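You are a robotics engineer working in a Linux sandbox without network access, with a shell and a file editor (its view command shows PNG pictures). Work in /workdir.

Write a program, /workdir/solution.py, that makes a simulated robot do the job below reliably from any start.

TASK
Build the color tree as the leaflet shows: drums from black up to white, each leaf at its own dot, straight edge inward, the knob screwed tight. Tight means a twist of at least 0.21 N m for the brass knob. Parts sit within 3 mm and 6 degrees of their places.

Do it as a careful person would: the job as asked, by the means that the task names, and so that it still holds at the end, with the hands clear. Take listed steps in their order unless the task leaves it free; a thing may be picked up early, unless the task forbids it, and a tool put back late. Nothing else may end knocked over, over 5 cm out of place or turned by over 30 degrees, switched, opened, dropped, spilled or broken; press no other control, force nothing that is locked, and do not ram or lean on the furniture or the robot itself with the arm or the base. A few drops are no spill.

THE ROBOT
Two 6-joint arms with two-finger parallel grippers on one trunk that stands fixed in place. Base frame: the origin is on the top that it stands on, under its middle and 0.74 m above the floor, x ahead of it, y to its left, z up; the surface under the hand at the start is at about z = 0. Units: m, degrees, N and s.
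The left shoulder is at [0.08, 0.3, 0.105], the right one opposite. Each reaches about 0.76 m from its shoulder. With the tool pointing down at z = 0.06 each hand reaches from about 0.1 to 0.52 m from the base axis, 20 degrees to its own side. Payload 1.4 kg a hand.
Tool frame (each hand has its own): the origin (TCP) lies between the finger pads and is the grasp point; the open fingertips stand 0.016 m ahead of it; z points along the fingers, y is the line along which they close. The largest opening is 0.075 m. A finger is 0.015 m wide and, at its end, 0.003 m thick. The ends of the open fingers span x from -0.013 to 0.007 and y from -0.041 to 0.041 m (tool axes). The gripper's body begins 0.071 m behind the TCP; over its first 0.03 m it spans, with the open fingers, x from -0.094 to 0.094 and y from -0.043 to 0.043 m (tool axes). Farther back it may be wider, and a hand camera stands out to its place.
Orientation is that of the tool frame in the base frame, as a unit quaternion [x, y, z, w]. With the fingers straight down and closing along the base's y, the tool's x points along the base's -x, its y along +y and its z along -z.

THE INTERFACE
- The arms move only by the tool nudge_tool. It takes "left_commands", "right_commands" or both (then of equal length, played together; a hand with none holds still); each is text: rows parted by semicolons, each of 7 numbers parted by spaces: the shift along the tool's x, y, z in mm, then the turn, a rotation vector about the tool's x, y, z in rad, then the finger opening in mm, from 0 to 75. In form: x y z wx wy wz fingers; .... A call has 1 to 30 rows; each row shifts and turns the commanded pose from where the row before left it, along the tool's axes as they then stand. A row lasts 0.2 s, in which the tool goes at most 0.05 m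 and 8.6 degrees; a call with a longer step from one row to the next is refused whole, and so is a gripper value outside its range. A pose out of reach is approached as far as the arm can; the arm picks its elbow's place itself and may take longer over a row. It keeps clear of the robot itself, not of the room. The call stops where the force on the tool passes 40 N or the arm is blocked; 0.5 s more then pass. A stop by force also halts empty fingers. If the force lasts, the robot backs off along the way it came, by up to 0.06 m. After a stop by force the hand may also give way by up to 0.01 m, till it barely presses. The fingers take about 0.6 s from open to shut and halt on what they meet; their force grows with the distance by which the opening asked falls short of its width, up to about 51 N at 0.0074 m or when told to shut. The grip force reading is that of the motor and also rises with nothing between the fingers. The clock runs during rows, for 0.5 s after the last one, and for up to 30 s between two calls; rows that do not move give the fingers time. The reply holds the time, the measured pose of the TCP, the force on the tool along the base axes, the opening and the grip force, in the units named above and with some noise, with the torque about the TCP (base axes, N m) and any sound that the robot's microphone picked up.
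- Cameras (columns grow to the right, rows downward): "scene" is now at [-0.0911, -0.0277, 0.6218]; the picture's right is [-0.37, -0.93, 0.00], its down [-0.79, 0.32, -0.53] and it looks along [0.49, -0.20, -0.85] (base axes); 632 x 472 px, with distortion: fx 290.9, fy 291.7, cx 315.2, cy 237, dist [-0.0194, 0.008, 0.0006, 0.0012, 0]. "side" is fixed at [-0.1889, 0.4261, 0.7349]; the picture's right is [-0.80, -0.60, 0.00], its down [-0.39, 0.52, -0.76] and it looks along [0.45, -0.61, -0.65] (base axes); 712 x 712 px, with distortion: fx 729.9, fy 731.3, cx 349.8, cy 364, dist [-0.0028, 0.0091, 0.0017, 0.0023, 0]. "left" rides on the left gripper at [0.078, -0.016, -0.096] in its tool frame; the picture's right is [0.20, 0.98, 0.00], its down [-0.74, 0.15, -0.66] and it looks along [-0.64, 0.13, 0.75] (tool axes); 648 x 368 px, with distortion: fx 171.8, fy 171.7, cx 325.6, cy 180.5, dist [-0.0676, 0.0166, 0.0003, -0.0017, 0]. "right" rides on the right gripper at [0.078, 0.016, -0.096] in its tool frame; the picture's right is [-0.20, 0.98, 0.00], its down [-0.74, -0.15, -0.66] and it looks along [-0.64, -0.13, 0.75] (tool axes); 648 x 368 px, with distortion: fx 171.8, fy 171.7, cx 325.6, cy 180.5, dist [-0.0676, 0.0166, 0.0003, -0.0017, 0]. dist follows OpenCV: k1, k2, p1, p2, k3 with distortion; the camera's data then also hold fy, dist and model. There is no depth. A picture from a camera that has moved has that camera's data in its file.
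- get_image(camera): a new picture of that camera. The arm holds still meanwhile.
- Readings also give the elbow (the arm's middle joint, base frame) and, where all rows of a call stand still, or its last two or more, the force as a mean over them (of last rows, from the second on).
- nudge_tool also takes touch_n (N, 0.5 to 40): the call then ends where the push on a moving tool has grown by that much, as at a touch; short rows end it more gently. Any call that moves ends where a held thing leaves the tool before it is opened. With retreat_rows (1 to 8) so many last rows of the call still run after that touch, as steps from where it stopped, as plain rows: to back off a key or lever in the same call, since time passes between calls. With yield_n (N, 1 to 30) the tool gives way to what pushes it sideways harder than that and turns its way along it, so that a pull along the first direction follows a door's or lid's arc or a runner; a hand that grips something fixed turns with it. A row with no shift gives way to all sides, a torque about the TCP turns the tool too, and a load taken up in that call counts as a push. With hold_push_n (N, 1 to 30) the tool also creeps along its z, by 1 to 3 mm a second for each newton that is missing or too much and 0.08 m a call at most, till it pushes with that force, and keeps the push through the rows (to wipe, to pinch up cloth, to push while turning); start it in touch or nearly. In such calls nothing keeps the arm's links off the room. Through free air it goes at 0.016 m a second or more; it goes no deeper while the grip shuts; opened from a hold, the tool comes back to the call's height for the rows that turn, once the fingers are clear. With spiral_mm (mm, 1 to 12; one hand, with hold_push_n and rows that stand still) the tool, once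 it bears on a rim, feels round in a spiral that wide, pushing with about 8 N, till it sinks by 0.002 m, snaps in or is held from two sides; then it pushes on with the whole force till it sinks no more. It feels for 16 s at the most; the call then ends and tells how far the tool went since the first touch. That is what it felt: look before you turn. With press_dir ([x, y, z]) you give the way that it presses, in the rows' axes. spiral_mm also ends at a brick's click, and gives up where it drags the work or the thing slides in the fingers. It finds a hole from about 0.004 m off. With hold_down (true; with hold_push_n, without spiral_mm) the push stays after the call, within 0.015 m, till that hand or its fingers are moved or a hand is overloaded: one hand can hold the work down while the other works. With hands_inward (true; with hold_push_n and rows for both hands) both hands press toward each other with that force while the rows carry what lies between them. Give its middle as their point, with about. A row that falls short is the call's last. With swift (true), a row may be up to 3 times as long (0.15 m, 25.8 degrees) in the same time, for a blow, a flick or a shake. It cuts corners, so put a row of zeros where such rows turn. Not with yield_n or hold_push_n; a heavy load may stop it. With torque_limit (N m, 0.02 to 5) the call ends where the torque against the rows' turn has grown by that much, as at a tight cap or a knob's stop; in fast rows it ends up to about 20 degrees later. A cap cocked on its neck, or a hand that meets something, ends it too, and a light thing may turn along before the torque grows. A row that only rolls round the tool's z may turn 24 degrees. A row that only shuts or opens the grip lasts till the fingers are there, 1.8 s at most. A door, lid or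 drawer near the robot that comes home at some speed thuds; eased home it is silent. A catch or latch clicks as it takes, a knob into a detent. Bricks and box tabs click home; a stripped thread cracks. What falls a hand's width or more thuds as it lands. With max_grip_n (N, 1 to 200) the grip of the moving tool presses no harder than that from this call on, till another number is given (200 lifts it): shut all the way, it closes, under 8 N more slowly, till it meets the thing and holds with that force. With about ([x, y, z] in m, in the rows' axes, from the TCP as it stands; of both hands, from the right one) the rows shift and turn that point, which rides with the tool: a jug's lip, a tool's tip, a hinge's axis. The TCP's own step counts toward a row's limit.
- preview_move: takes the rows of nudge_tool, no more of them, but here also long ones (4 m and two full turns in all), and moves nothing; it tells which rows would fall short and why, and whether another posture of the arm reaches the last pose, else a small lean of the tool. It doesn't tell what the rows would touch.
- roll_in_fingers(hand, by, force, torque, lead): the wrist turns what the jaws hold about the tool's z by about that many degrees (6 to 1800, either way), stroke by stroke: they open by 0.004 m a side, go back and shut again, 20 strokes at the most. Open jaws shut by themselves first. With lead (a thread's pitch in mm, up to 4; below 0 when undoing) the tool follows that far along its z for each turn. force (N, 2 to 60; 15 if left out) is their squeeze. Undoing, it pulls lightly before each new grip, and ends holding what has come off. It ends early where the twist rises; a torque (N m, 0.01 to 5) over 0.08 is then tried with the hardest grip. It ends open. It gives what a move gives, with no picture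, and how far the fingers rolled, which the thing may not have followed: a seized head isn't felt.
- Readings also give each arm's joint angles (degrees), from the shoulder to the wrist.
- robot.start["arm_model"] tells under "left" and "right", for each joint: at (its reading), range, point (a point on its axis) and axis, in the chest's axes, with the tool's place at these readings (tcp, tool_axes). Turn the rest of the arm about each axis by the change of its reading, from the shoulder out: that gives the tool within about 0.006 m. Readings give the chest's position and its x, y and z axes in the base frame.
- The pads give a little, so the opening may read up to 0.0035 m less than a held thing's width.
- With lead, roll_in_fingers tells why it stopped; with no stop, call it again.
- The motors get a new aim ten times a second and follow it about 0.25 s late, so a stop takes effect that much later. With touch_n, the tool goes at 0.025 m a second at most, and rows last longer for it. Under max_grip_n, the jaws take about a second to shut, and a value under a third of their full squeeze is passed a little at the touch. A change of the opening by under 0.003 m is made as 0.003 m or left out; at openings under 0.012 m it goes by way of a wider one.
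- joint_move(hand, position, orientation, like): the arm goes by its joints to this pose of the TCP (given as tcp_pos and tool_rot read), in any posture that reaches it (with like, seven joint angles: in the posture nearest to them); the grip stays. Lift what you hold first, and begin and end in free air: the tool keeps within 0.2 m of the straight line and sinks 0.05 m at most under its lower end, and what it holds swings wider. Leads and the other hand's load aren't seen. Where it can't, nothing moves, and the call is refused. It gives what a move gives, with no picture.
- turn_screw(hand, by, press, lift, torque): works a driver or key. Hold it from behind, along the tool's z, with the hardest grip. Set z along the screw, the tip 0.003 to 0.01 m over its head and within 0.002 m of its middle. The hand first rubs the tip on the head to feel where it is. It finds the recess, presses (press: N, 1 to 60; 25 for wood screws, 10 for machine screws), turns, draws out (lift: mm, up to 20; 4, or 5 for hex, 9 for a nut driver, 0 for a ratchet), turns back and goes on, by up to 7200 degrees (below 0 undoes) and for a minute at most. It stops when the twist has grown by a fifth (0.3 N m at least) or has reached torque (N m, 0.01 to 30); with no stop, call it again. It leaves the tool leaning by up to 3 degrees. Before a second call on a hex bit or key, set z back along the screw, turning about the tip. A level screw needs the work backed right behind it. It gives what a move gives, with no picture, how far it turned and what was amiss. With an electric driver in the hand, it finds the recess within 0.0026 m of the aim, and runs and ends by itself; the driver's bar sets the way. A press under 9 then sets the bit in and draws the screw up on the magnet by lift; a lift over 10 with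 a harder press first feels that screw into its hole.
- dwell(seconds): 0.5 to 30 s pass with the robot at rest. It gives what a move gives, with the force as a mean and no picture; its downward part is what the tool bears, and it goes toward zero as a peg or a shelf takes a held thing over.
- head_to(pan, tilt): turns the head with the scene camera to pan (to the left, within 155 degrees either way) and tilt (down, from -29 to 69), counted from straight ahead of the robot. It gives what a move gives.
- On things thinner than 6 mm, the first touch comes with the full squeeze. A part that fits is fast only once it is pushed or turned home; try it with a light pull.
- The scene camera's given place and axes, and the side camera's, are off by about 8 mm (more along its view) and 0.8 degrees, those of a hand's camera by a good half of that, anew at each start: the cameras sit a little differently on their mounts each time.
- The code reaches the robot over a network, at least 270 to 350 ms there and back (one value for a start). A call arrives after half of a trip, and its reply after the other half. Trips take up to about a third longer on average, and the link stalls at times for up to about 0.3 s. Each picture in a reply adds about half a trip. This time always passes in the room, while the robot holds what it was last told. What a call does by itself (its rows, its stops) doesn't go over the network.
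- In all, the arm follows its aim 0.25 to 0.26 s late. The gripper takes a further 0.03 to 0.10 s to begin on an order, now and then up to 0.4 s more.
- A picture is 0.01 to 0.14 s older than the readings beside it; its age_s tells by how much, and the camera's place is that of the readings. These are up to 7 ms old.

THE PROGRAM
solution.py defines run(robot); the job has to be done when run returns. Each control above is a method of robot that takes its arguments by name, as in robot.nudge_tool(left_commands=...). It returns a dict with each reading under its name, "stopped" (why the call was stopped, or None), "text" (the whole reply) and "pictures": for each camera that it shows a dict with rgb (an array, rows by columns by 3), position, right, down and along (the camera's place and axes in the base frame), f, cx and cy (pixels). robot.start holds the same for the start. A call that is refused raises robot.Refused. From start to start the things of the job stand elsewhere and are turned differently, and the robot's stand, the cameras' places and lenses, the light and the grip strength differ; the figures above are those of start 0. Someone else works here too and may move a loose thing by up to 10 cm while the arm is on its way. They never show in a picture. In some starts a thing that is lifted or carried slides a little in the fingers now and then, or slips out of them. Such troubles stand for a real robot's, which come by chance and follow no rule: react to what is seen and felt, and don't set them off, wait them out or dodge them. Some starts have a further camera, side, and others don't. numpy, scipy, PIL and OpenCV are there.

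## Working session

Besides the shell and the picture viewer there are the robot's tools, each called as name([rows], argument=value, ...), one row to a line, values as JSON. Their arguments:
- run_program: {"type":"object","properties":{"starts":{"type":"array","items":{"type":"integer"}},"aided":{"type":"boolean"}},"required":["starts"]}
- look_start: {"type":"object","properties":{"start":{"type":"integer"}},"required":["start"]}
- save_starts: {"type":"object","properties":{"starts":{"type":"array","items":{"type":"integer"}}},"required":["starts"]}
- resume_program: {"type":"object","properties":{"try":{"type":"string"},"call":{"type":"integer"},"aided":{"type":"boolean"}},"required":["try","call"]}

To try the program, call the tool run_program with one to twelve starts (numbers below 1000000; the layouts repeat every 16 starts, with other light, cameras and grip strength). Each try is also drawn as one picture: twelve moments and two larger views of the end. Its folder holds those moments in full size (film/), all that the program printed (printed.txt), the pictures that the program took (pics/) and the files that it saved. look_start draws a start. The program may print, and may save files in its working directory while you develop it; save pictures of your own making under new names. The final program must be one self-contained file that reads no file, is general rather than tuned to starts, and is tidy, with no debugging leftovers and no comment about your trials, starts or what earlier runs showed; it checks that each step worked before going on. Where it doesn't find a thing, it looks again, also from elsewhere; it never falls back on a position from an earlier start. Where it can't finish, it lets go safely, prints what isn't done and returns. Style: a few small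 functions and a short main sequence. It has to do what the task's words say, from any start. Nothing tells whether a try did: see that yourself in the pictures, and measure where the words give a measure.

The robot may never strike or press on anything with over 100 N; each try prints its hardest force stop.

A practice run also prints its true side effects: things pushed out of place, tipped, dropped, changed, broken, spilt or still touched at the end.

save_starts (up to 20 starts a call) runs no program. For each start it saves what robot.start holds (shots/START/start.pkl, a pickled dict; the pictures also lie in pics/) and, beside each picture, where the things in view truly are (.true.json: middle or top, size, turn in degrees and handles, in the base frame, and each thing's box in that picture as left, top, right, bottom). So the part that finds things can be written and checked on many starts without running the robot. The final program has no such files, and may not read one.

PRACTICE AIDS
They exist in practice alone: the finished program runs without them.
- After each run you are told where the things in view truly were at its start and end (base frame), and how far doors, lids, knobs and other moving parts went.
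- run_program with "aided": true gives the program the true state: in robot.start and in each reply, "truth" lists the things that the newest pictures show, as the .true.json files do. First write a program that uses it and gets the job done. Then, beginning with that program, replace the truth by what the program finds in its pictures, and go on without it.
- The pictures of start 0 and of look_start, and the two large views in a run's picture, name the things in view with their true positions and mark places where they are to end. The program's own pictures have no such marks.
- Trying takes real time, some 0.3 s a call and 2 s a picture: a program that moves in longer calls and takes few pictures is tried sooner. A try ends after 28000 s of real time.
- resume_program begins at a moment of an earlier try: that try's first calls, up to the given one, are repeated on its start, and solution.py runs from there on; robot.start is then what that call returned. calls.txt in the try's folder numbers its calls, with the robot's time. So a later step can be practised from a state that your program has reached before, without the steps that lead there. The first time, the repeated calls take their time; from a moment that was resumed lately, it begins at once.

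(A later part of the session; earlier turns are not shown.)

run_program(starts=[146,149,143,152], aided=true)

```text
start 146: the program ran to its end; ended at 721 s after 294 calls; force stops 0; side effects: none; picture: runs/042_start146/film.png
truly, at the start (base frame, m): color tree foot middle [0.401, -0.156, 0.087], turned 179.0 degrees; black drum middle [0.2, -0.158, 0.016], turned -107.0 degrees; dark grey drum middle [0.168, 0.097, 0.014], turned 144.0 degrees; light grey drum middle [0.24, -0.275, 0.016], turned -3.0 degrees; white drum middle [0.2, -0.039, 0.015], turned -178.0 degrees; green hue leaf middle [0.401, 0.142, 0.075], turned 8.0 degrees; red hue leaf middle [0.408, 0.096, 0.076], turned 8.0 degrees; purple hue leaf middle [0.414, 0.051, 0.076], turned 8.0 degrees; yellow hue leaf middle [0.421, 0.005, 0.075], turned 8.0 degrees; blue hue leaf middle [0.378, -0.362, 0.076], turned -2.0 degrees; pink hue leaf middle [0.376, -0.408, 0.075], turned -2.0 degrees; orange hue leaf middle [0.374, -0.454, 0.075], turned -2.0 degrees; teal hue leaf middle [0.361, -0.499, 0.075], turned -2.0 degrees; top disc middle [0.177, 0.209, 0.007], turned 155.0 degrees; brass knob middle [0.219, -0.423, 0.009], turned -82.0 degrees; leaf holder middle [0.39, 0.071, 0.012], turned -82.0 degrees
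truly, at the end (base frame, m): color tree foot middle [0.39, -0.166, 0.087], turned 31.0 degrees; black drum middle [0.391, -0.166, 0.042], turned 129.0 degrees; dark grey drum middle [0.391, -0.165, 0.071], turned -63.0 degrees; light grey drum middle [0.391, -0.166, 0.101], turned 167.0 degrees; white drum middle [0.391, -0.165, 0.132], turned -7.0 degrees; green hue leaf middle [0.406, -0.101, 0.078], turned 76.0 degrees; red hue leaf middle [0.408, 0.096, 0.076], turned 8.0 degrees; purple hue leaf middle [0.414, 0.051, 0.076], turned 8.0 degrees; yellow hue leaf middle [0.421, 0.005, 0.075], turned 8.0 degrees; blue hue leaf middle [0.327, -0.149, 0.078], turned 166.0 degrees; pink hue leaf middle [0.376, -0.408, 0.075], turned -2.0 degrees; orange hue leaf middle [0.374, -0.454, 0.075], turned -2.0 degrees; teal hue leaf middle [0.362, -0.118, 0.078], turned 121.0 degrees; top disc middle [0.177, 0.209, 0.007], turned 155.0 degrees; brass knob middle [0.219, -0.423, 0.009], turned -82.0 degrees; leaf holder middle [0.39, 0.071, 0.012], turned -82.0 degrees
[358s c141] BIAS green [ 0. -4.  0.]
[391s c155] miss green 0 true [-4.5 -1.  13.  -0. ] tilt 1
Trouble: the green leaf missed its slot
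[432s c174] IN green true [-0.2 -1.  -0.  -0. ] tilt 1
[540s c213] BIAS teal [-4. -3.  0.]
[580s c231] IN teal true [-0.1 -0.1 -0.   0. ] tilt 1
[679s c268] BIAS blue [-9.  0.  0.]
[720s c286] IN blue true [-0.8 -1.3 -0.   0. ] tilt 1

start 149: the program ran to its end; ended at 820 s after 341 calls; force stops 0; side effects: none; picture: runs/042_start149/film.png
truly, at the start (base frame, m): color tree foot middle [0.412, -0.213, 0.087], turned 6.0 degrees; black drum middle [0.252, -0.422, 0.016], turned 137.0 degrees; dark grey drum middle [0.101, -0.044, 0.014], turned 120.0 degrees; light grey drum middle [0.185, -0.45, 0.016], turned 172.0 degrees; white drum middle [0.227, -0.179, 0.015], turned 14.0 degrees; green hue leaf middle [0.448, 0.109, 0.075], turned -11.0 degrees; red hue leaf middle [0.438, 0.064, 0.076], turned -11.0 degrees; purple hue leaf middle [0.43, 0.018, 0.076], turned -11.0 degrees; yellow hue leaf middle [0.421, -0.027, 0.075], turned -11.0 degrees; blue hue leaf middle [0.399, -0.387, 0.076], turned -7.0 degrees; pink hue leaf middle [0.394, -0.433, 0.075], turned -7.0 degrees; orange hue leaf middle [0.389, -0.479, 0.075], turned -7.0 degrees; teal hue leaf middle [0.373, -0.523, 0.075], turned -7.0 degrees; top disc middle [0.122, -0.181, 0.007], turned -138.0 degrees; brass knob middle [0.116, -0.474, 0.009], turned -137.0 degrees; leaf holder middle [0.413, 0.045, 0.012], turned -101.0 degrees
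truly, at the end (base frame, m): color tree foot middle [0.408, -0.216, 0.087], turned 74.0 degrees; black drum middle [0.408, -0.216, 0.042], turned -44.0 degrees; dark grey drum middle [0.408, -0.216, 0.071], turned 62.0 degrees; light grey drum middle [0.408, -0.216, 0.101], turned 30.0 degrees; white drum middle [0.408, -0.216, 0.132], turned 14.0 degrees; green hue leaf middle [0.376, -0.158, 0.078], turned 119.0 degrees; red hue leaf middle [0.438, 0.064, 0.076], turned -11.0 degrees; purple hue leaf middle [0.43, 0.018, 0.076], turned -11.0 degrees; yellow hue leaf middle [0.421, -0.027, 0.075], turned -11.0 degrees; blue hue leaf middle [0.35, -0.247, 0.078], turned -151.0 degrees; pink hue leaf middle [0.394, -0.433, 0.075], turned -7.0 degrees; orange hue leaf middle [0.389, -0.479, 0.075], turned -7.0 degrees; teal hue leaf middle [0.354, -0.2, 0.078], turned 164.0 degrees; top disc middle [0.122, -0.181, 0.007], turned -138.0 degrees; brass knob middle [0.116, -0.474, 0.009], turned -137.0 degrees; leaf holder middle [0.413, 0.045, 0.012], turned -101.0 degrees
[370s c145] BIAS blue [ 0. -4.  0.]
[401s c159] miss blue 0 true [-3.7 -2.3 14.   0. ] tilt 2
Trouble: the blue leaf missed its slot
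[444s c178] IN blue true [ 0.2  0.9 -0.   0. ] tilt 1
[559s c221] BIAS teal [-4. -3.  0.]
[592s c235] miss teal 0 true [-4.7 -3.1 14.  -0. ] tilt 2
Trouble: the teal leaf missed its slot
[628s c251] miss teal 1 true [-4.  -1.9 13.  -0. ] tilt 2
Trouble: the teal leaf missed its slot
[671s c271] IN teal true [ 0.8 -0.5 -0.  -0. ] tilt 1
[744s c300] BIAS green [-9.  0.  0.]
[776s c314] miss green 0 true [-4.7 -0.8 13.  -0. ] tilt 2
Trouble: the green leaf missed its slot
[819s c333] IN green true [ 0.2 -0.1 -0.  -0. ] tilt 1

start 143: the program ran to its end; ended at 220 s after 80 calls; force stops 0; side effects: none; picture: runs/042_start143/film.png
truly, at the start (base frame, m): color tree foot middle [0.249, -0.181, 0.087], turned -3.0 degrees; black drum middle [-0.049, -0.25, 0.016], turned -38.0 degrees; dark grey drum middle [0.113, 0.046, 0.014], turned -34.0 degrees; light grey drum middle [0.057, -0.464, 0.016], turned 16.0 degrees; white drum middle [0.039, -0.141, 0.015], turned 88.0 degrees; green hue leaf middle [0.336, 0.112, 0.075], turned -3.0 degrees; red hue leaf middle [0.333, 0.067, 0.076], turned -3.0 degrees; purple hue leaf middle [0.331, 0.021, 0.076], turned -3.0 degrees; yellow hue leaf middle [0.33, -0.025, 0.075], turned -3.0 degrees; blue hue leaf middle [0.296, -0.36, 0.076], turned -15.0 degrees; pink hue leaf middle [0.283, -0.405, 0.075], turned -15.0 degrees; orange hue leaf middle [0.271, -0.449, 0.075], turned -15.0 degrees; teal hue leaf middle [0.249, -0.491, 0.075], turned -15.0 degrees; top disc middle [0.073, 0.154, 0.007], turned -32.0 degrees; brass knob middle [-0.014, -0.423, 0.009], turned -84.0 degrees; leaf holder middle [0.257, -0.421, 0.012], turned -105.0 degrees
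truly, at the end (base frame, m): color tree foot middle [0.249, -0.181, 0.087], turned -3.0 degrees; black drum middle [-0.127, -0.112, 0.016], turned -50.0 degrees; dark grey drum middle [0.113, 0.046, 0.014], turned -34.0 degrees; light grey drum middle [0.057, -0.464, 0.016], turned 16.0 degrees; white drum middle [0.039, -0.141, 0.015], turned 88.0 degrees; green hue leaf middle [0.336, 0.112, 0.075], turned -3.0 degrees; red hue leaf middle [0.333, 0.067, 0.076], turned -3.0 degrees; purple hue leaf middle [0.331, 0.021, 0.076], turned -3.0 degrees; yellow hue leaf middle [0.33, -0.025, 0.075], turned -3.0 degrees; blue hue leaf middle [0.296, -0.36, 0.076], turned -15.0 degrees; pink hue leaf middle [0.283, -0.405, 0.075], turned -15.0 degrees; orange hue leaf middle [0.271, -0.449, 0.075], turned -15.0 degrees; teal hue leaf middle [0.249, -0.491, 0.075], turned -15.0 degrees; top disc middle [0.073, 0.154, 0.007], turned -32.0 degrees; brass knob middle [-0.014, -0.423, 0.009], turned -84.0 degrees; leaf holder middle [0.311, 0.044, 0.012], turned -93.0 degrees
[211s c69]   ! right ['heard: thud'] stopped in row 5 (right hand): the held thing left the tool; the comma
Trouble: the right arm was stopped
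Trouble: the black drum slipped out of the fingers
Trouble: no arm reaches the black drum
Trouble: no arm reaches the black drum
Trouble: no arm reaches the black drum
[218s c72]  black drum

During handling of the above exception, another exception occurred:

Traceback (most recent call last):
  File "solution.py", line 2299, in run
    try: f(robot)
         ~^^^^^^^
  File "solution.py", line 2351, in run
    for drum in DRUMS: persist(world,stack,drum)
                       ~~~~~~~^^^^^^^^^^^^^^^^^^
  File "solution.py", line 2141, in persist
    raise Defeat(trouble)
<run_path>.Defeat: no arm reaches the black drum

start 152: the program ran to its end; ended at 873 s after 362 calls; force stops 0; side effects: none; picture: runs/042_start152/film.png
truly, at the start (base frame, m): color tree foot middle [0.253, -0.093, 0.087], turned 5.0 degrees; black drum middle [0.226, -0.294, 0.016], turned -97.0 degrees; dark grey drum middle [0.134, 0.123, 0.014], turned -153.0 degrees; light grey drum middle [0.197, -0.416, 0.016], turned 57.0 degrees; white drum middle [0.175, 0.056, 0.015], turned -156.0 degrees; green hue leaf middle [0.496, 0.23, 0.075], turned -19.0 degrees; red hue leaf middle [0.481, 0.186, 0.076], turned -19.0 degrees; purple hue leaf middle [0.466, 0.143, 0.076], turned -19.0 degrees; yellow hue leaf middle [0.452, 0.099, 0.075], turned -19.0 degrees; blue hue leaf middle [0.447, -0.296, 0.076], turned -18.0 degrees; pink hue leaf middle [0.433, -0.34, 0.075], turned -18.0 degrees; orange hue leaf middle [0.419, -0.384, 0.075], turned -18.0 degrees; teal hue leaf middle [0.395, -0.424, 0.075], turned -18.0 degrees; top disc middle [0.188, 0.318, 0.007], turned -63.0 degrees; brass knob middle [0.229, -0.48, 0.009], turned 23.0 degrees; leaf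 holder middle [0.454, 0.171, 0.012], turned -109.0 degrees
truly, at the end (base frame, m): color tree foot middle [0.248, -0.099, 0.087], turned 78.0 degrees; black drum middle [0.248, -0.099, 0.042], turned 133.0 degrees; dark grey drum middle [0.248, -0.099, 0.071], turned -133.0 degrees; light grey drum middle [0.248, -0.099, 0.101], turned -75.0 degrees; white drum middle [0.248, -0.099, 0.132], turned -107.0 degrees; green hue leaf middle [0.212, -0.044, 0.078], turned 123.0 degrees; red hue leaf middle [0.481, 0.186, 0.076], turned -19.0 degrees; purple hue leaf middle [0.466, 0.143, 0.076], turned -19.0 degrees; yellow hue leaf middle [0.452, 0.099, 0.075], turned -19.0 degrees; blue hue leaf middle [0.193, -0.135, 0.078], turned -147.0 degrees; pink hue leaf middle [0.433, -0.34, 0.075], turned -18.0 degrees; orange hue leaf middle [0.419, -0.384, 0.075], turned -18.0 degrees; teal hue leaf middle [0.194, -0.088, 0.078], turned 168.0 degrees; top disc middle [0.188, 0.318, 0.007], turned -63.0 degrees; brass knob middle [0.229, -0.48, 0.009], turned 23.0 degrees; leaf holder middle [0.454, 0.171, 0.012], turned -109.0 degrees
[363s c143] BIAS teal [-6.  0.  0.]
[402s c161] IN teal true [-0.3  0.2 -0.   0. ] tilt 1
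[502s c199] BIAS blue [0. 4. 0.]
[535s c213] miss blue 0 true [-4.8  7.2 14.   0. ] tilt 2
Trouble: the blue leaf missed its slot
[570s c228] miss blue 1 true [-3.2  6.1 14.   0. ] tilt 2
Trouble: the blue leaf missed its slot
[604s c243] miss blue 2 true [-4.   5.9 14.   1. ] tilt 3
Trouble: the blue leaf missed its slot
[638s c258] miss blue 3 true [-5.6  7.8 14.   0. ] tilt 2
Trouble: the blue leaf missed its slot
[680s c277] IN blue true [ 0.   0.2 -0.   0. ] tilt 1
[831s c336] BIAS green [6. 0. 0.]
[872s c354] IN green true [-0.3  0.2 -0.   0. ] tilt 1
```

```bash
cd /workdir && cut -c1-220 runs/042_start143/printed.txt | head -30; tail -14 runs/042_start143/calls.txt | cut -c1-260; ls runs/042_start143 runs/042_start143/pics | head -60
```

```text
[211s c69]   ! right ['heard: thud'] stopped in row 5 (right hand): the held thing left the tool; the comma
Trouble: the right arm was stopped
Trouble: the black drum slipped out of the fingers
Trouble: no arm reaches the black drum
Trouble: no arm reaches the black drum
Trouble: no arm reaches the black drum
[218s c72]  black drum

During handling of the above exception, another exception occurred:

Traceback (most recent call last):
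  File "solution.py", line 2299, in run
    try: f(robot)
         ~^^^^^^^
  File "solution.py", line 2351, in run
    for drum in DRUMS: persist(world,stack,drum)
                       ~~~~~~~^^^^^^^^^^^^^^^^^^
  File "solution.py", line 2141, in persist
    raise Defeat(trouble)
<run_path>.Defeat: no arm reaches the black drum

67 190.4 s nudge_tool
68 197.1 s nudge_tool
69 197.5 s get_image
70 201.0 s nudge_tool
71 201.4 s get_image
72 204.7 s nudge_tool
73 205.1 s get_image
74 207.2 s nudge_tool
75 207.5 s get_image
76 209.4 s nudge_tool
77 211.2 s nudge_tool
78 218.1 s nudge_tool
79 218.5 s get_image
80 219.6 s get_image
runs/042_start143:
calls.txt
film
film.png
fits00.jpg
fits01.jpg
log.txt
pics
printed.txt
replies.pkl
solution.py
views.pkl

runs/042_start143/pics:
000_left.json
000_left.png
000_right.json
000_right.png
000_scene.json
000_scene.png
000_side.json
000_side.png
007_scene.json
007_scene.png
010_left.json
010_left.png
013_left.json
013_left.png
016_left.json
016_left.png
019_left.json
019_left.png
021_left.json
021_left.png
025_scene.json
025_scene.png
027_right.json
027_right.png
031_right.json
031_right.png
035_right.json
035_right.png
038_right.json
038_right.png
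041_right.json
041_right.png
045_scene.json
045_scene.png
047_scene.json
047_scene.png
050_right.json
050_right.png
054_left.json
054_left.png
055_left.json
055_left.png
056_scene.json
056_scene.png
060_scene.json
060_scene.png
```

View /workdir/runs/042_start143/film.png

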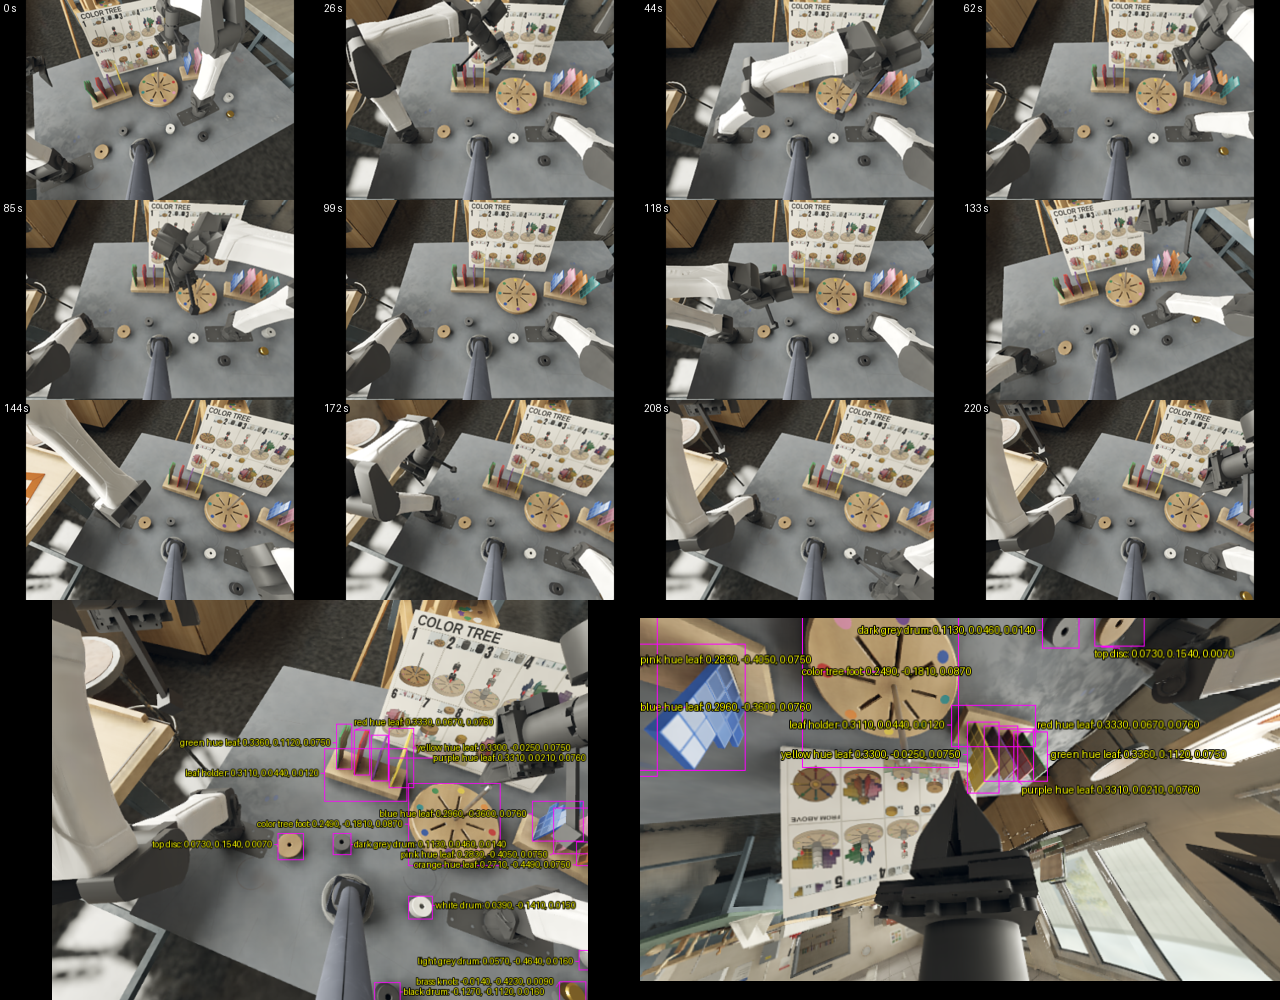

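```bash
cd /workdir && tail -32 runs/042_start143/log.txt | cut -c1-260; cat src/i_rounds.py
```

```text
[205s c65] expect black 0.522
[207s c66]      right at [ -82. -235.   29.] err [ 0.2 -0.  -0.1] 0.0 F [ 0.2  0.3 -0.3] M [0.03, 0.01, 0.0] w 0.036 52.900
[207s c66] hold black 0.036
[207s c67]   fit #37 29 r black 0.51/40  inn [ 0.2 -0.3  0.3  0.  -0.2  0. ]  vs truth [-17.1   4.2  -0.3]  tilt 0
[209s c68]      right at [ -77. -224.   78.] err [-0.7 -1.1 -3. ] 0.4 F [ 0.2 -1.  -2.1] M [0.02, 0.01, -0.07] w 0.036 52.500
[211s c69]      right at [ -99. -162.  154.] err [-314.2  -16.1  -78.6] 172.6 F [-0.5  0.   0.3] M [-0.03, -0.01, 0.04] w 0.023 0.000
[211s c69]   ! right ['heard: thud'] stopped in row 5 (right hand): the held thing left the tool; the comma
[211s c69] TROUBLE the right arm was stopped
[218s c70]      right at [ 214. -141.  236.] err [-0.5  2.1 -1. ] 1.0 F [-1.1  0.9 -0.5] M [0.02, 0.0, 0.0] w 0.000 36.300
[218s c70] TROUBLE the black drum slipped out of the fingers
[218s c71]   find black -0.18 next -0.52 [ 228.6 -144.5   19. ] 101.000
[218s c72]   find black 0.01 next -0.03 [373.9 -69.7  19. ] -5.000
[218s c72]   fit #38 31 s black 0.22/29  inn [ 0.5 -0.  -0.1  0.   0.7  0. ]  vs truth [501.4  42.2  18.5]  tilt 0
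[218s c72] TROUBLE no arm reaches the black drum
[218s c72] TROUBLE no arm reaches the black drum
[218s c72] TROUBLE no arm reaches the black drum
[218s c72]  black drum

During handling of the above exception, another exception occurred:

Traceback (most recent call last):
  File "solution.py", line 2299, in run
    try: f(robot)
         ~^^^^^^^
  File "solution.py", line 2351, in run
    for drum in DRUMS: persist(world,stack,drum)
                       ~~~~~~~^^^^^^^^^^^^^^^^^^
  File "solution.py", line 2141, in persist
    raise Defeat(trouble)
<run_path>.Defeat: no arm reaches the black drum

[218s c72] cpu 25.658
# ---------------------------------------------------------------- the drums, the disc and the knob

PINCH, SLANTS = np.array([0, 0, .013]), np.arange(-110, 111, 10)
THREAD_PITCH, TIGHT, KNOB_OPENING = .00125, .42, .045


def pinch(name, spot, heading, lean):
    """Tool poses that pinch a round part standing at the spot, the fingertips clear of what it stands on."""
    lowest = .002 + .003 * np.cos(np.radians(lean)) + .007 * np.abs(np.sin(np.radians(lean)))
    return raised(tool(spot, heading, lean), np.maximum(lowest, KIT[name].height / 2 - .002)) @ pose(-PINCH)


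def pinch_ease(arm, name, spot, leans):
    """How easily an arm pinches a part on the table or the rod, by lean and by the heading's slant."""
    lean, slant = grid(leans, SLANTS)
    poses, without = pinch(name, spot, arm.facing(spot) + slant, lean), [name]
    ends = poses, backed(poses, .06)
    if spot[2] > FOOT_TOP:
        ends, without = (raised(poses, .025), raised(poses, -.025)), ["foot", *STACK]
    ease = np.min([arm.ease(end, KIT[name].opening, without, NO_BALLS) for end in ends], 0)
    return np.where(ease > 0, ease * (1 - np.abs(slant) / 400), ease).reshape(len(leans), -1)


def ranked(world, spot, leans, scores_for):
    """The pinches with a score above 0 as (score, arm, heading, lean), the best first."""
    plans = [(score, arm, arm.facing(spot) + slant, lean) for arm in world.arms.values()
             for score, lean, slant in zip(scores_for(arm).ravel(), *grid(leans, SLANTS)) if score > 0]
    return sorted(plans, key=lambda plan: world.whim() - plan[0])


def carrying_pinches(world, name, spot):
    """The pinches with which a part at the spot can go straight onto the rod."""
    leans, liking = np.arange(5, 46, 5), {"black": 40, "dark grey": 40}.get(name, 20)

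    def scores_for(arm):
        at_rod = pinch_ease(arm, name, apply(world.where("foot"), Z * ROD_TOP), leans).max(1, keepdims=True)
        ease = np.minimum(pinch_ease(arm, name, spot, leans), at_rod)
        return (ease > .15) * (ease + 1 - np.abs(leans[:, None] - liking) / 60)

    return ranked(world, spot, leans, scores_for)


def awkward_pinches(world, name, spot):
    """Any pinches for a part at the spot, also those so near the robot that it may not allow them."""
    leans = np.arange(-55, 46, 5)
    scores = {arm: pinch_ease(arm, name, spot, leans) for arm in world.arms.values()}
    with world.daring():
        for arm in scores:
            scores[arm] = (pinch_ease(arm, name, spot, leans) > 0) * (scores[arm] + 2 - np.abs(leans[:, None]) / 200)
    return ranked(world, spot, leans, scores.get)


def first_allowed(name, spot, pinches):
    for _, arm, heading, lean in pinches:
        arm.opening = KIT[name].opening
        if arm.may_approach(pinch(name, spot, heading, lean)):
            note("carry", name, _, arm.side, lean, heading)  #DBG
            return arm, heading, lean
        note("barred", name, _, arm.side, lean, heading)  #DBG


def doubt_drum(world, view, name):
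    """How much better than its own the outline of the next lighter drum fits, which differs in height."""
    where = world.where(name)
    doubt = 2 * (world.belief.doubt(world.between(view.camera + " eye", name)) + spread(1.5, .4))
    own, other = (view.fit(KIT[drum].outline(apply(inv(where), place(view.pose))), where, doubt).match
                  for drum in DRUMS[DRUMS.index(name):][:2])
    note("twin", name, own, other)  #DBG
    return other - own


def take_round(name, arm, heading, lean):
    world, doubt = arm.world, 0
    grip = lambda: pinch(name, place(world.where(name)), heading, lean)
    arm.travel(backed(grip(), .06))
    for way in (.025, 0):
        view = world.look(arm.side)
        if name in DRUMS[:-1]:
            doubt += doubt_drum(world, view, name)
        world.belief.loosen(name, spread([2, 2, 0], 0))
        world.expect(view, name, .2)
        arm.go(backed(grip(), way))
    if name in DRUMS[:-1]:
        lighter = DRUMS[DRUMS.index(name) + 1]
        if doubt > .06 + .5 * abs(world.shade[lighter] - world.shade[name]):
            world.swap(name, lighter)
            raise Trouble("two drums were mixed up")
    world.expect(world.look(arm.side), name, .12)
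    arm.reach(grip())
    facing_hand = flat(0, 0, heading - yaw(world.where(name)))
    world.belief.redefine(name, lambda get: get(name) @ facing_hand)
    arm.take_hold(name, KIT[name].span)
    world.sight(world.look(arm.side), name)
    arm.go(raised(backed(arm.tool(), .035), .02), settle=False)


def holding(arm, spot, heading):
    """The tool poses that hold the part in the hand upright with its underside at a spot."""
    back = inv(arm.world.belief.values[arm.load])
    return pose(spot, turn(Z, heading - bearing(np.cross(back[:3, 1], Z)))) @ back


def set_down(arm, suits=lambda where: True, aims=(holding,)):
    """Puts the part in the hand on the nearest free spot of the table that suits."""
    world, name = arm.world, arm.load
    spots = place(flat(*grid(np.arange(.14, .39, .03), np.arange(min(world.across), max(world.across), .03))))
    spots = spots[distance(spots, world.solids([name])) > .05]
    spots = spots[np.argsort(length(spots - place(arm.tool())) + .2 * world.whim(len(spots)))]
    opening = arm.width + .02
    for aim, spot in itertools.product(aims, spots):
        poses = aim(arm, spot + .001 * Z, arm.facing(spot) + SLANTS[np.argsort(np.abs(SLANTS))])
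        ease = np.minimum(arm.ease(poses, opening, [name], NO_BALLS), arm.ease(backed(poses, .04), opening))
        goal = poses[ease.argmax()] if ease.max(initial=0) > .3 else None
        if goal is not None and suits(goal @ world.belief.values[name]) and arm.may_approach(goal, .04):
            arm.travel(backed(goal, .04))
            arm.press(goal, 0 * Z)
            world.add(name, flat(*spot[:2], yaw(world.where(name))), spread([3, 3, .2], [.1, .1, 0]))
            arm.grip(opening)
            return arm.go(backed(arm.tool(), .06), settle=False)
    raise Trouble("no room to set down the " + title(name))


def fetch_round(world, name):
    """Takes a part so that it can go on the rod; from an awkward place it is first moved to an easier one."""
    for _ in range(3):
        spot = place(world.where(name))
        plan = first_allowed(name, spot, carrying_pinches(world, name, spot)[:12])
        if plan:
            return take_round(name, *plan)
        plan = first_allowed(name, spot, awkward_pinches(world, name, spot)[:200])
        say("aside", name, plan and (plan[0].side, round(plan[1]), plan[2]))  #DBG
        if not plan:
            break
        take_round(name, *plan)
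        set_down(plan[0], lambda where: any(other[0] > 1 for other in carrying_pinches(world, name, place(where))))
        confirm(world, name)
    raise Trouble("no arm reaches the " + title(name))


def on_axis(arm, height, heading):
    return holding(arm, apply(arm.world.where("foot"), Z * height), heading)


def easy_headings(arm, poses_for, least=.3):
    """The longest unbroken run of headings at which the arm works at the rod's tip with ease."""
    headings = arm.facing(place(arm.world.where("foot"))) + np.arange(-90, 91, 5)
    ease = np.min([arm.ease(raised(poses_for(headings), up), .045, ["foot", *STACK], NO_BALLS) for up in (0, .025)], 0)
    breaks = np.flatnonzero(ease < np.clip(ease.max() / 2, least, .3))
    return max((part[1:] for part in np.split(np.r_[0, headings], 1 + breaks)), key=len)


def onto_rod(arm, heading):
    """Feels for the rod's tip with the hole of the part in the hand, in widening rings; tells whether it went on."""
    world, name = arm.world, arm.load
    rings = [ring(np.zeros(3), radius, count)[:, :3] for radius, count in ((0, 1), (.0027, 5), (.005, 9))]
    arm.travel(on_axis(arm, ROD_TOP + .025, heading))
    for shift in pose(np.vstack(rings)):
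        arm.allow_slide(2)
        for height in (.006, .004):
            view = world.look(arm.side)
            world.expect(view, "foot")
            world.sight(view, name)
            arm.go(shift @ on_axis(arm, ROD_TOP + height, heading))
        arm.press(shift @ on_axis(arm, ROD_TOP - .007, heading), -Z, PINCH)
        note("onto", name, mm(world.between("foot", name)()))  #DBG
        spot = place(world.between("foot", name)())
        if spot[2] < ROD_TOP - .003 and length(spot[:2]) < .007:
            return True
        say("missed rod", name, mm(world.between("foot", name)())[:3])  #DBG
        arm.go(on_axis(arm, ROD_TOP + .012, heading))
    return False


def thread(arm):
    """Threads the part in the hand onto the rod and lets it go as low as the hand can."""
    world, name = arm.world, arm.load
    headings = easy_headings(arm, lambda headings: on_axis(arm, ROD_TOP, headings), -.1)
    if not len(headings) or not onto_rod(arm, headings.mean()):
        set_down(arm)
        raise Trouble("the %s does not go onto the rod" % title(name))
    lowest = ROD_TOP - .065 / np.cos(np.radians(180 - tilt(arm.tool()))) - KIT[name].height / 2
    with contextlib.suppress(Trouble):
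        arm.go(on_axis(arm, max(lowest, landing(name)) + .001, headings.mean()), settle=name == "knob", step=.008)
    note("low", name, (place(arm.tool()) * 1000).round())  #DBG
    world.add(name, pose(Z * landing(name)), spread([.5, .5, 1], .5), "foot")
    arm.grip(KIT[name].span + .012)
    arm.go(raised(arm.tool(), ROD_TOP + .04 - place(arm.tool())[2]), settle=False)


def side_grips(name):
    """Grips on a lying drum as (liking, grip, width, middle); slanted ones across it can stand it up again."""
    part = KIT[name]
    for lean, heading in itertools.product(range(-45, 46, 15), range(0, 360, 90)):
        grip = inv(part.lying) @ tool(Z * (part.radius + .002), heading, lean) @ pose(-PINCH)
        across = heading % 180 > 0
        yield across * (lean not in (0, 15)) + lean / 500, grip, part.span if across else part.height, part.middle


def touching(least, most, arm, spot, headings):
    """Tool poses at which the drum in the hand touches the table at a spot, its axis so many degrees off level."""
    part, poses = KIT[arm.load], tool(np.zeros(3), *grid(headings, np.arange(-45, 46, 5)))
    drums = poses @ arm.world.belief.values[arm.load]
    slope = np.abs(tilt(drums) - 90)
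    height = part.radius * np.cos(np.radians(slope)) + part.height / 2 * np.sin(np.radians(slope))
    poses = pose(spot + np.outer(height, Z) - apply(drums, part.middle)) @ poses
    return poses[(slope >= least) & (slope <= most)]


def lies(world, name):
    """Whether a drum is on its side, on the table or for the hand that would carry it to the rod."""
    lean = tool(np.zeros(3), 0, 25) if holder_of(world, name) else np.eye(4)
    return name in DRUMS and tilt(lean @ world.belief.values[name]) > 30


def stand_up(world, name):
    """Tips a lying drum so far that it settles on an end; if need be, it is first laid in an easier place."""
    suits = lambda where: abs(where[2, 2]) > .5 or any(plan[0] > 1.3 for plan in gathering_plans(world, name, where))
    for _ in range(3):
        if lies(world, name):
            arm = holder_of(world, name) or gather(world, name)
            set_down(arm, suits, [functools.partial(touching, *slopes) for slopes in ((70, 90), (53, 70), (0, 5))])
            world.forget(name)
            search(world, [name], views_nearest_first(world))
    if lies(world, name):
        raise Trouble("the %s does not stand up" % title(name))


def end_grips(name, held):
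    """Pinches on the free end of a part, with the jaws crosswise to those that hold it."""
    return KIT[name].flipped @ pinch(name, np.zeros(3), *grid(bearing(held[:3, 1]) + np.array([0, 180]), [15, 30]))


def right_way_up(world, name):
    """A fallen knob may have its bore on top; it is then turned over by passing it to the other hand."""
    for _ in range(3):
        arm = holder_of(world, name)
        if world.belief.values[name][2, 2] > 0:
            world.belief.redefine(name, lambda get: get(name) @ KIT[name].flipped)
        if name != "knob" or hole_mark(world.look(arm.side), world.where(name)[None], KIT[name]) < .4:
            return arm
        relay(arm, name)
    raise Trouble("the %s is not the right way up" % title(name))


def stack(world, name):
    """Brings a drum, the disc or the knob onto the rod."""
    stand_up(world, name)
    if not world.parent[name]:
        fetch_round(world, name)
    if holder_of(world, name):
        thread(right_way_up(world, name))
    confirm(world, name)


def plan_stroke(world, grip, angle):
    """The free arm, lean and first heading for the longest part of a turn about the rod, and that part."""
    plans = []
    for arm, lean in itertools.product(world.arms.values(), range(20, 46, 5)):
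        easy = easy_headings(arm, lambda headings: grip(headings, lean))
        if len(easy) > 2 and not arm.load:
            part = np.clip(angle, -np.ptp(easy), np.ptp(easy))
            far = length(place(world.where("foot")) - arm_base(arm.side))
            score = abs(part) + .1 * np.ptp(easy) - .2 * lean - 200 * far + 30 * world.whim()
            plans.append((score, arm, lean, easy.mean() - part / 2, part))
    if not plans:
        raise Trouble("no arm can work at the rod's tip")
    return max(plans, key=lambda plan: plan[0])[1:]


def twist(arm, grip, headings):
    """One stroke on the knob; once it may bear on the disc, the twist is read every few degrees."""
    world = arm.world
    arm.reach(grip(headings[0]))
    arm.grip(0)
    if abs(arm.width - KIT["knob"].span + .0015) > .003:
        raise Trouble("the fingers missed the knob")
    path = arm.straining(grip(headings), -1.5 * Z, PINCH)
    seated = landing("knob") - THREAD_PITCH * world.wound / 360 <= seat_height("knob")
    for part in np.array_split(path[1:], len(path) - 1 if seated else 1):
        done = arm.play(np.vstack([part, part[-1:]]))
        world.tight = arm.moment[2] > TIGHT
        note("step", arm.moment[2], arm.force, arm.width * 1000)  #DBG
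        if world.tight or not done:
            break
    turned = wrap(headings[0] - bearing(np.cross(arm.tool()[:3, 1], Z)))
    world.wound += turned
    height = max(landing("knob") - THREAD_PITCH * world.wound / 360, seat_height("knob"))
    world.add("knob", pose(Z * height), spread([.5, .5, 1], .5), "foot")
    arm.go(grip(headings[0] - turned), settle=False)
    arm.grip(KNOB_OPENING)
    note("twist", turned, world.wound, world.tight)  #DBG
    return turned


def tighten(world):
    """Turns the knob, grip after grip, till it holds against a twist well above the one asked for."""
    knob_grip = lambda headings, lean: pinch("knob", place(world.where("knob")), headings, lean)
    arm, lean, heading, swing = plan_stroke(world, knob_grip, -90)
    grip = lambda headings: knob_grip(headings, lean)
    say("tighten", arm.side, lean, heading, swing)  #DBG
    arm.other.rest()
    arm.opening = KNOB_OPENING
    arm.travel(raised(grip(heading), .03))
    for _ in range(2):
        world.expect(world.look(arm.side), "foot")
        arm.go(grip(heading))
    while not world.tight:
        if world.wound > 7.5 * 360:
            raise Defeat("the knob does not get tight")
        turned = twist(arm, grip, np.linspace(heading, heading + swing, 19))
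        if turned < 1 and not world.tight:
            raise Trouble("the knob does not turn")
        arm.finish(arm.solve(grip(np.linspace(heading - turned, heading, 15))), True)
    say("tight", world.wound, arm.moment[2])  #DBG
    debug_probe(arm, grip, heading)  #DBG
    arm.go(raised(arm.tool(), .03), settle=False)
```

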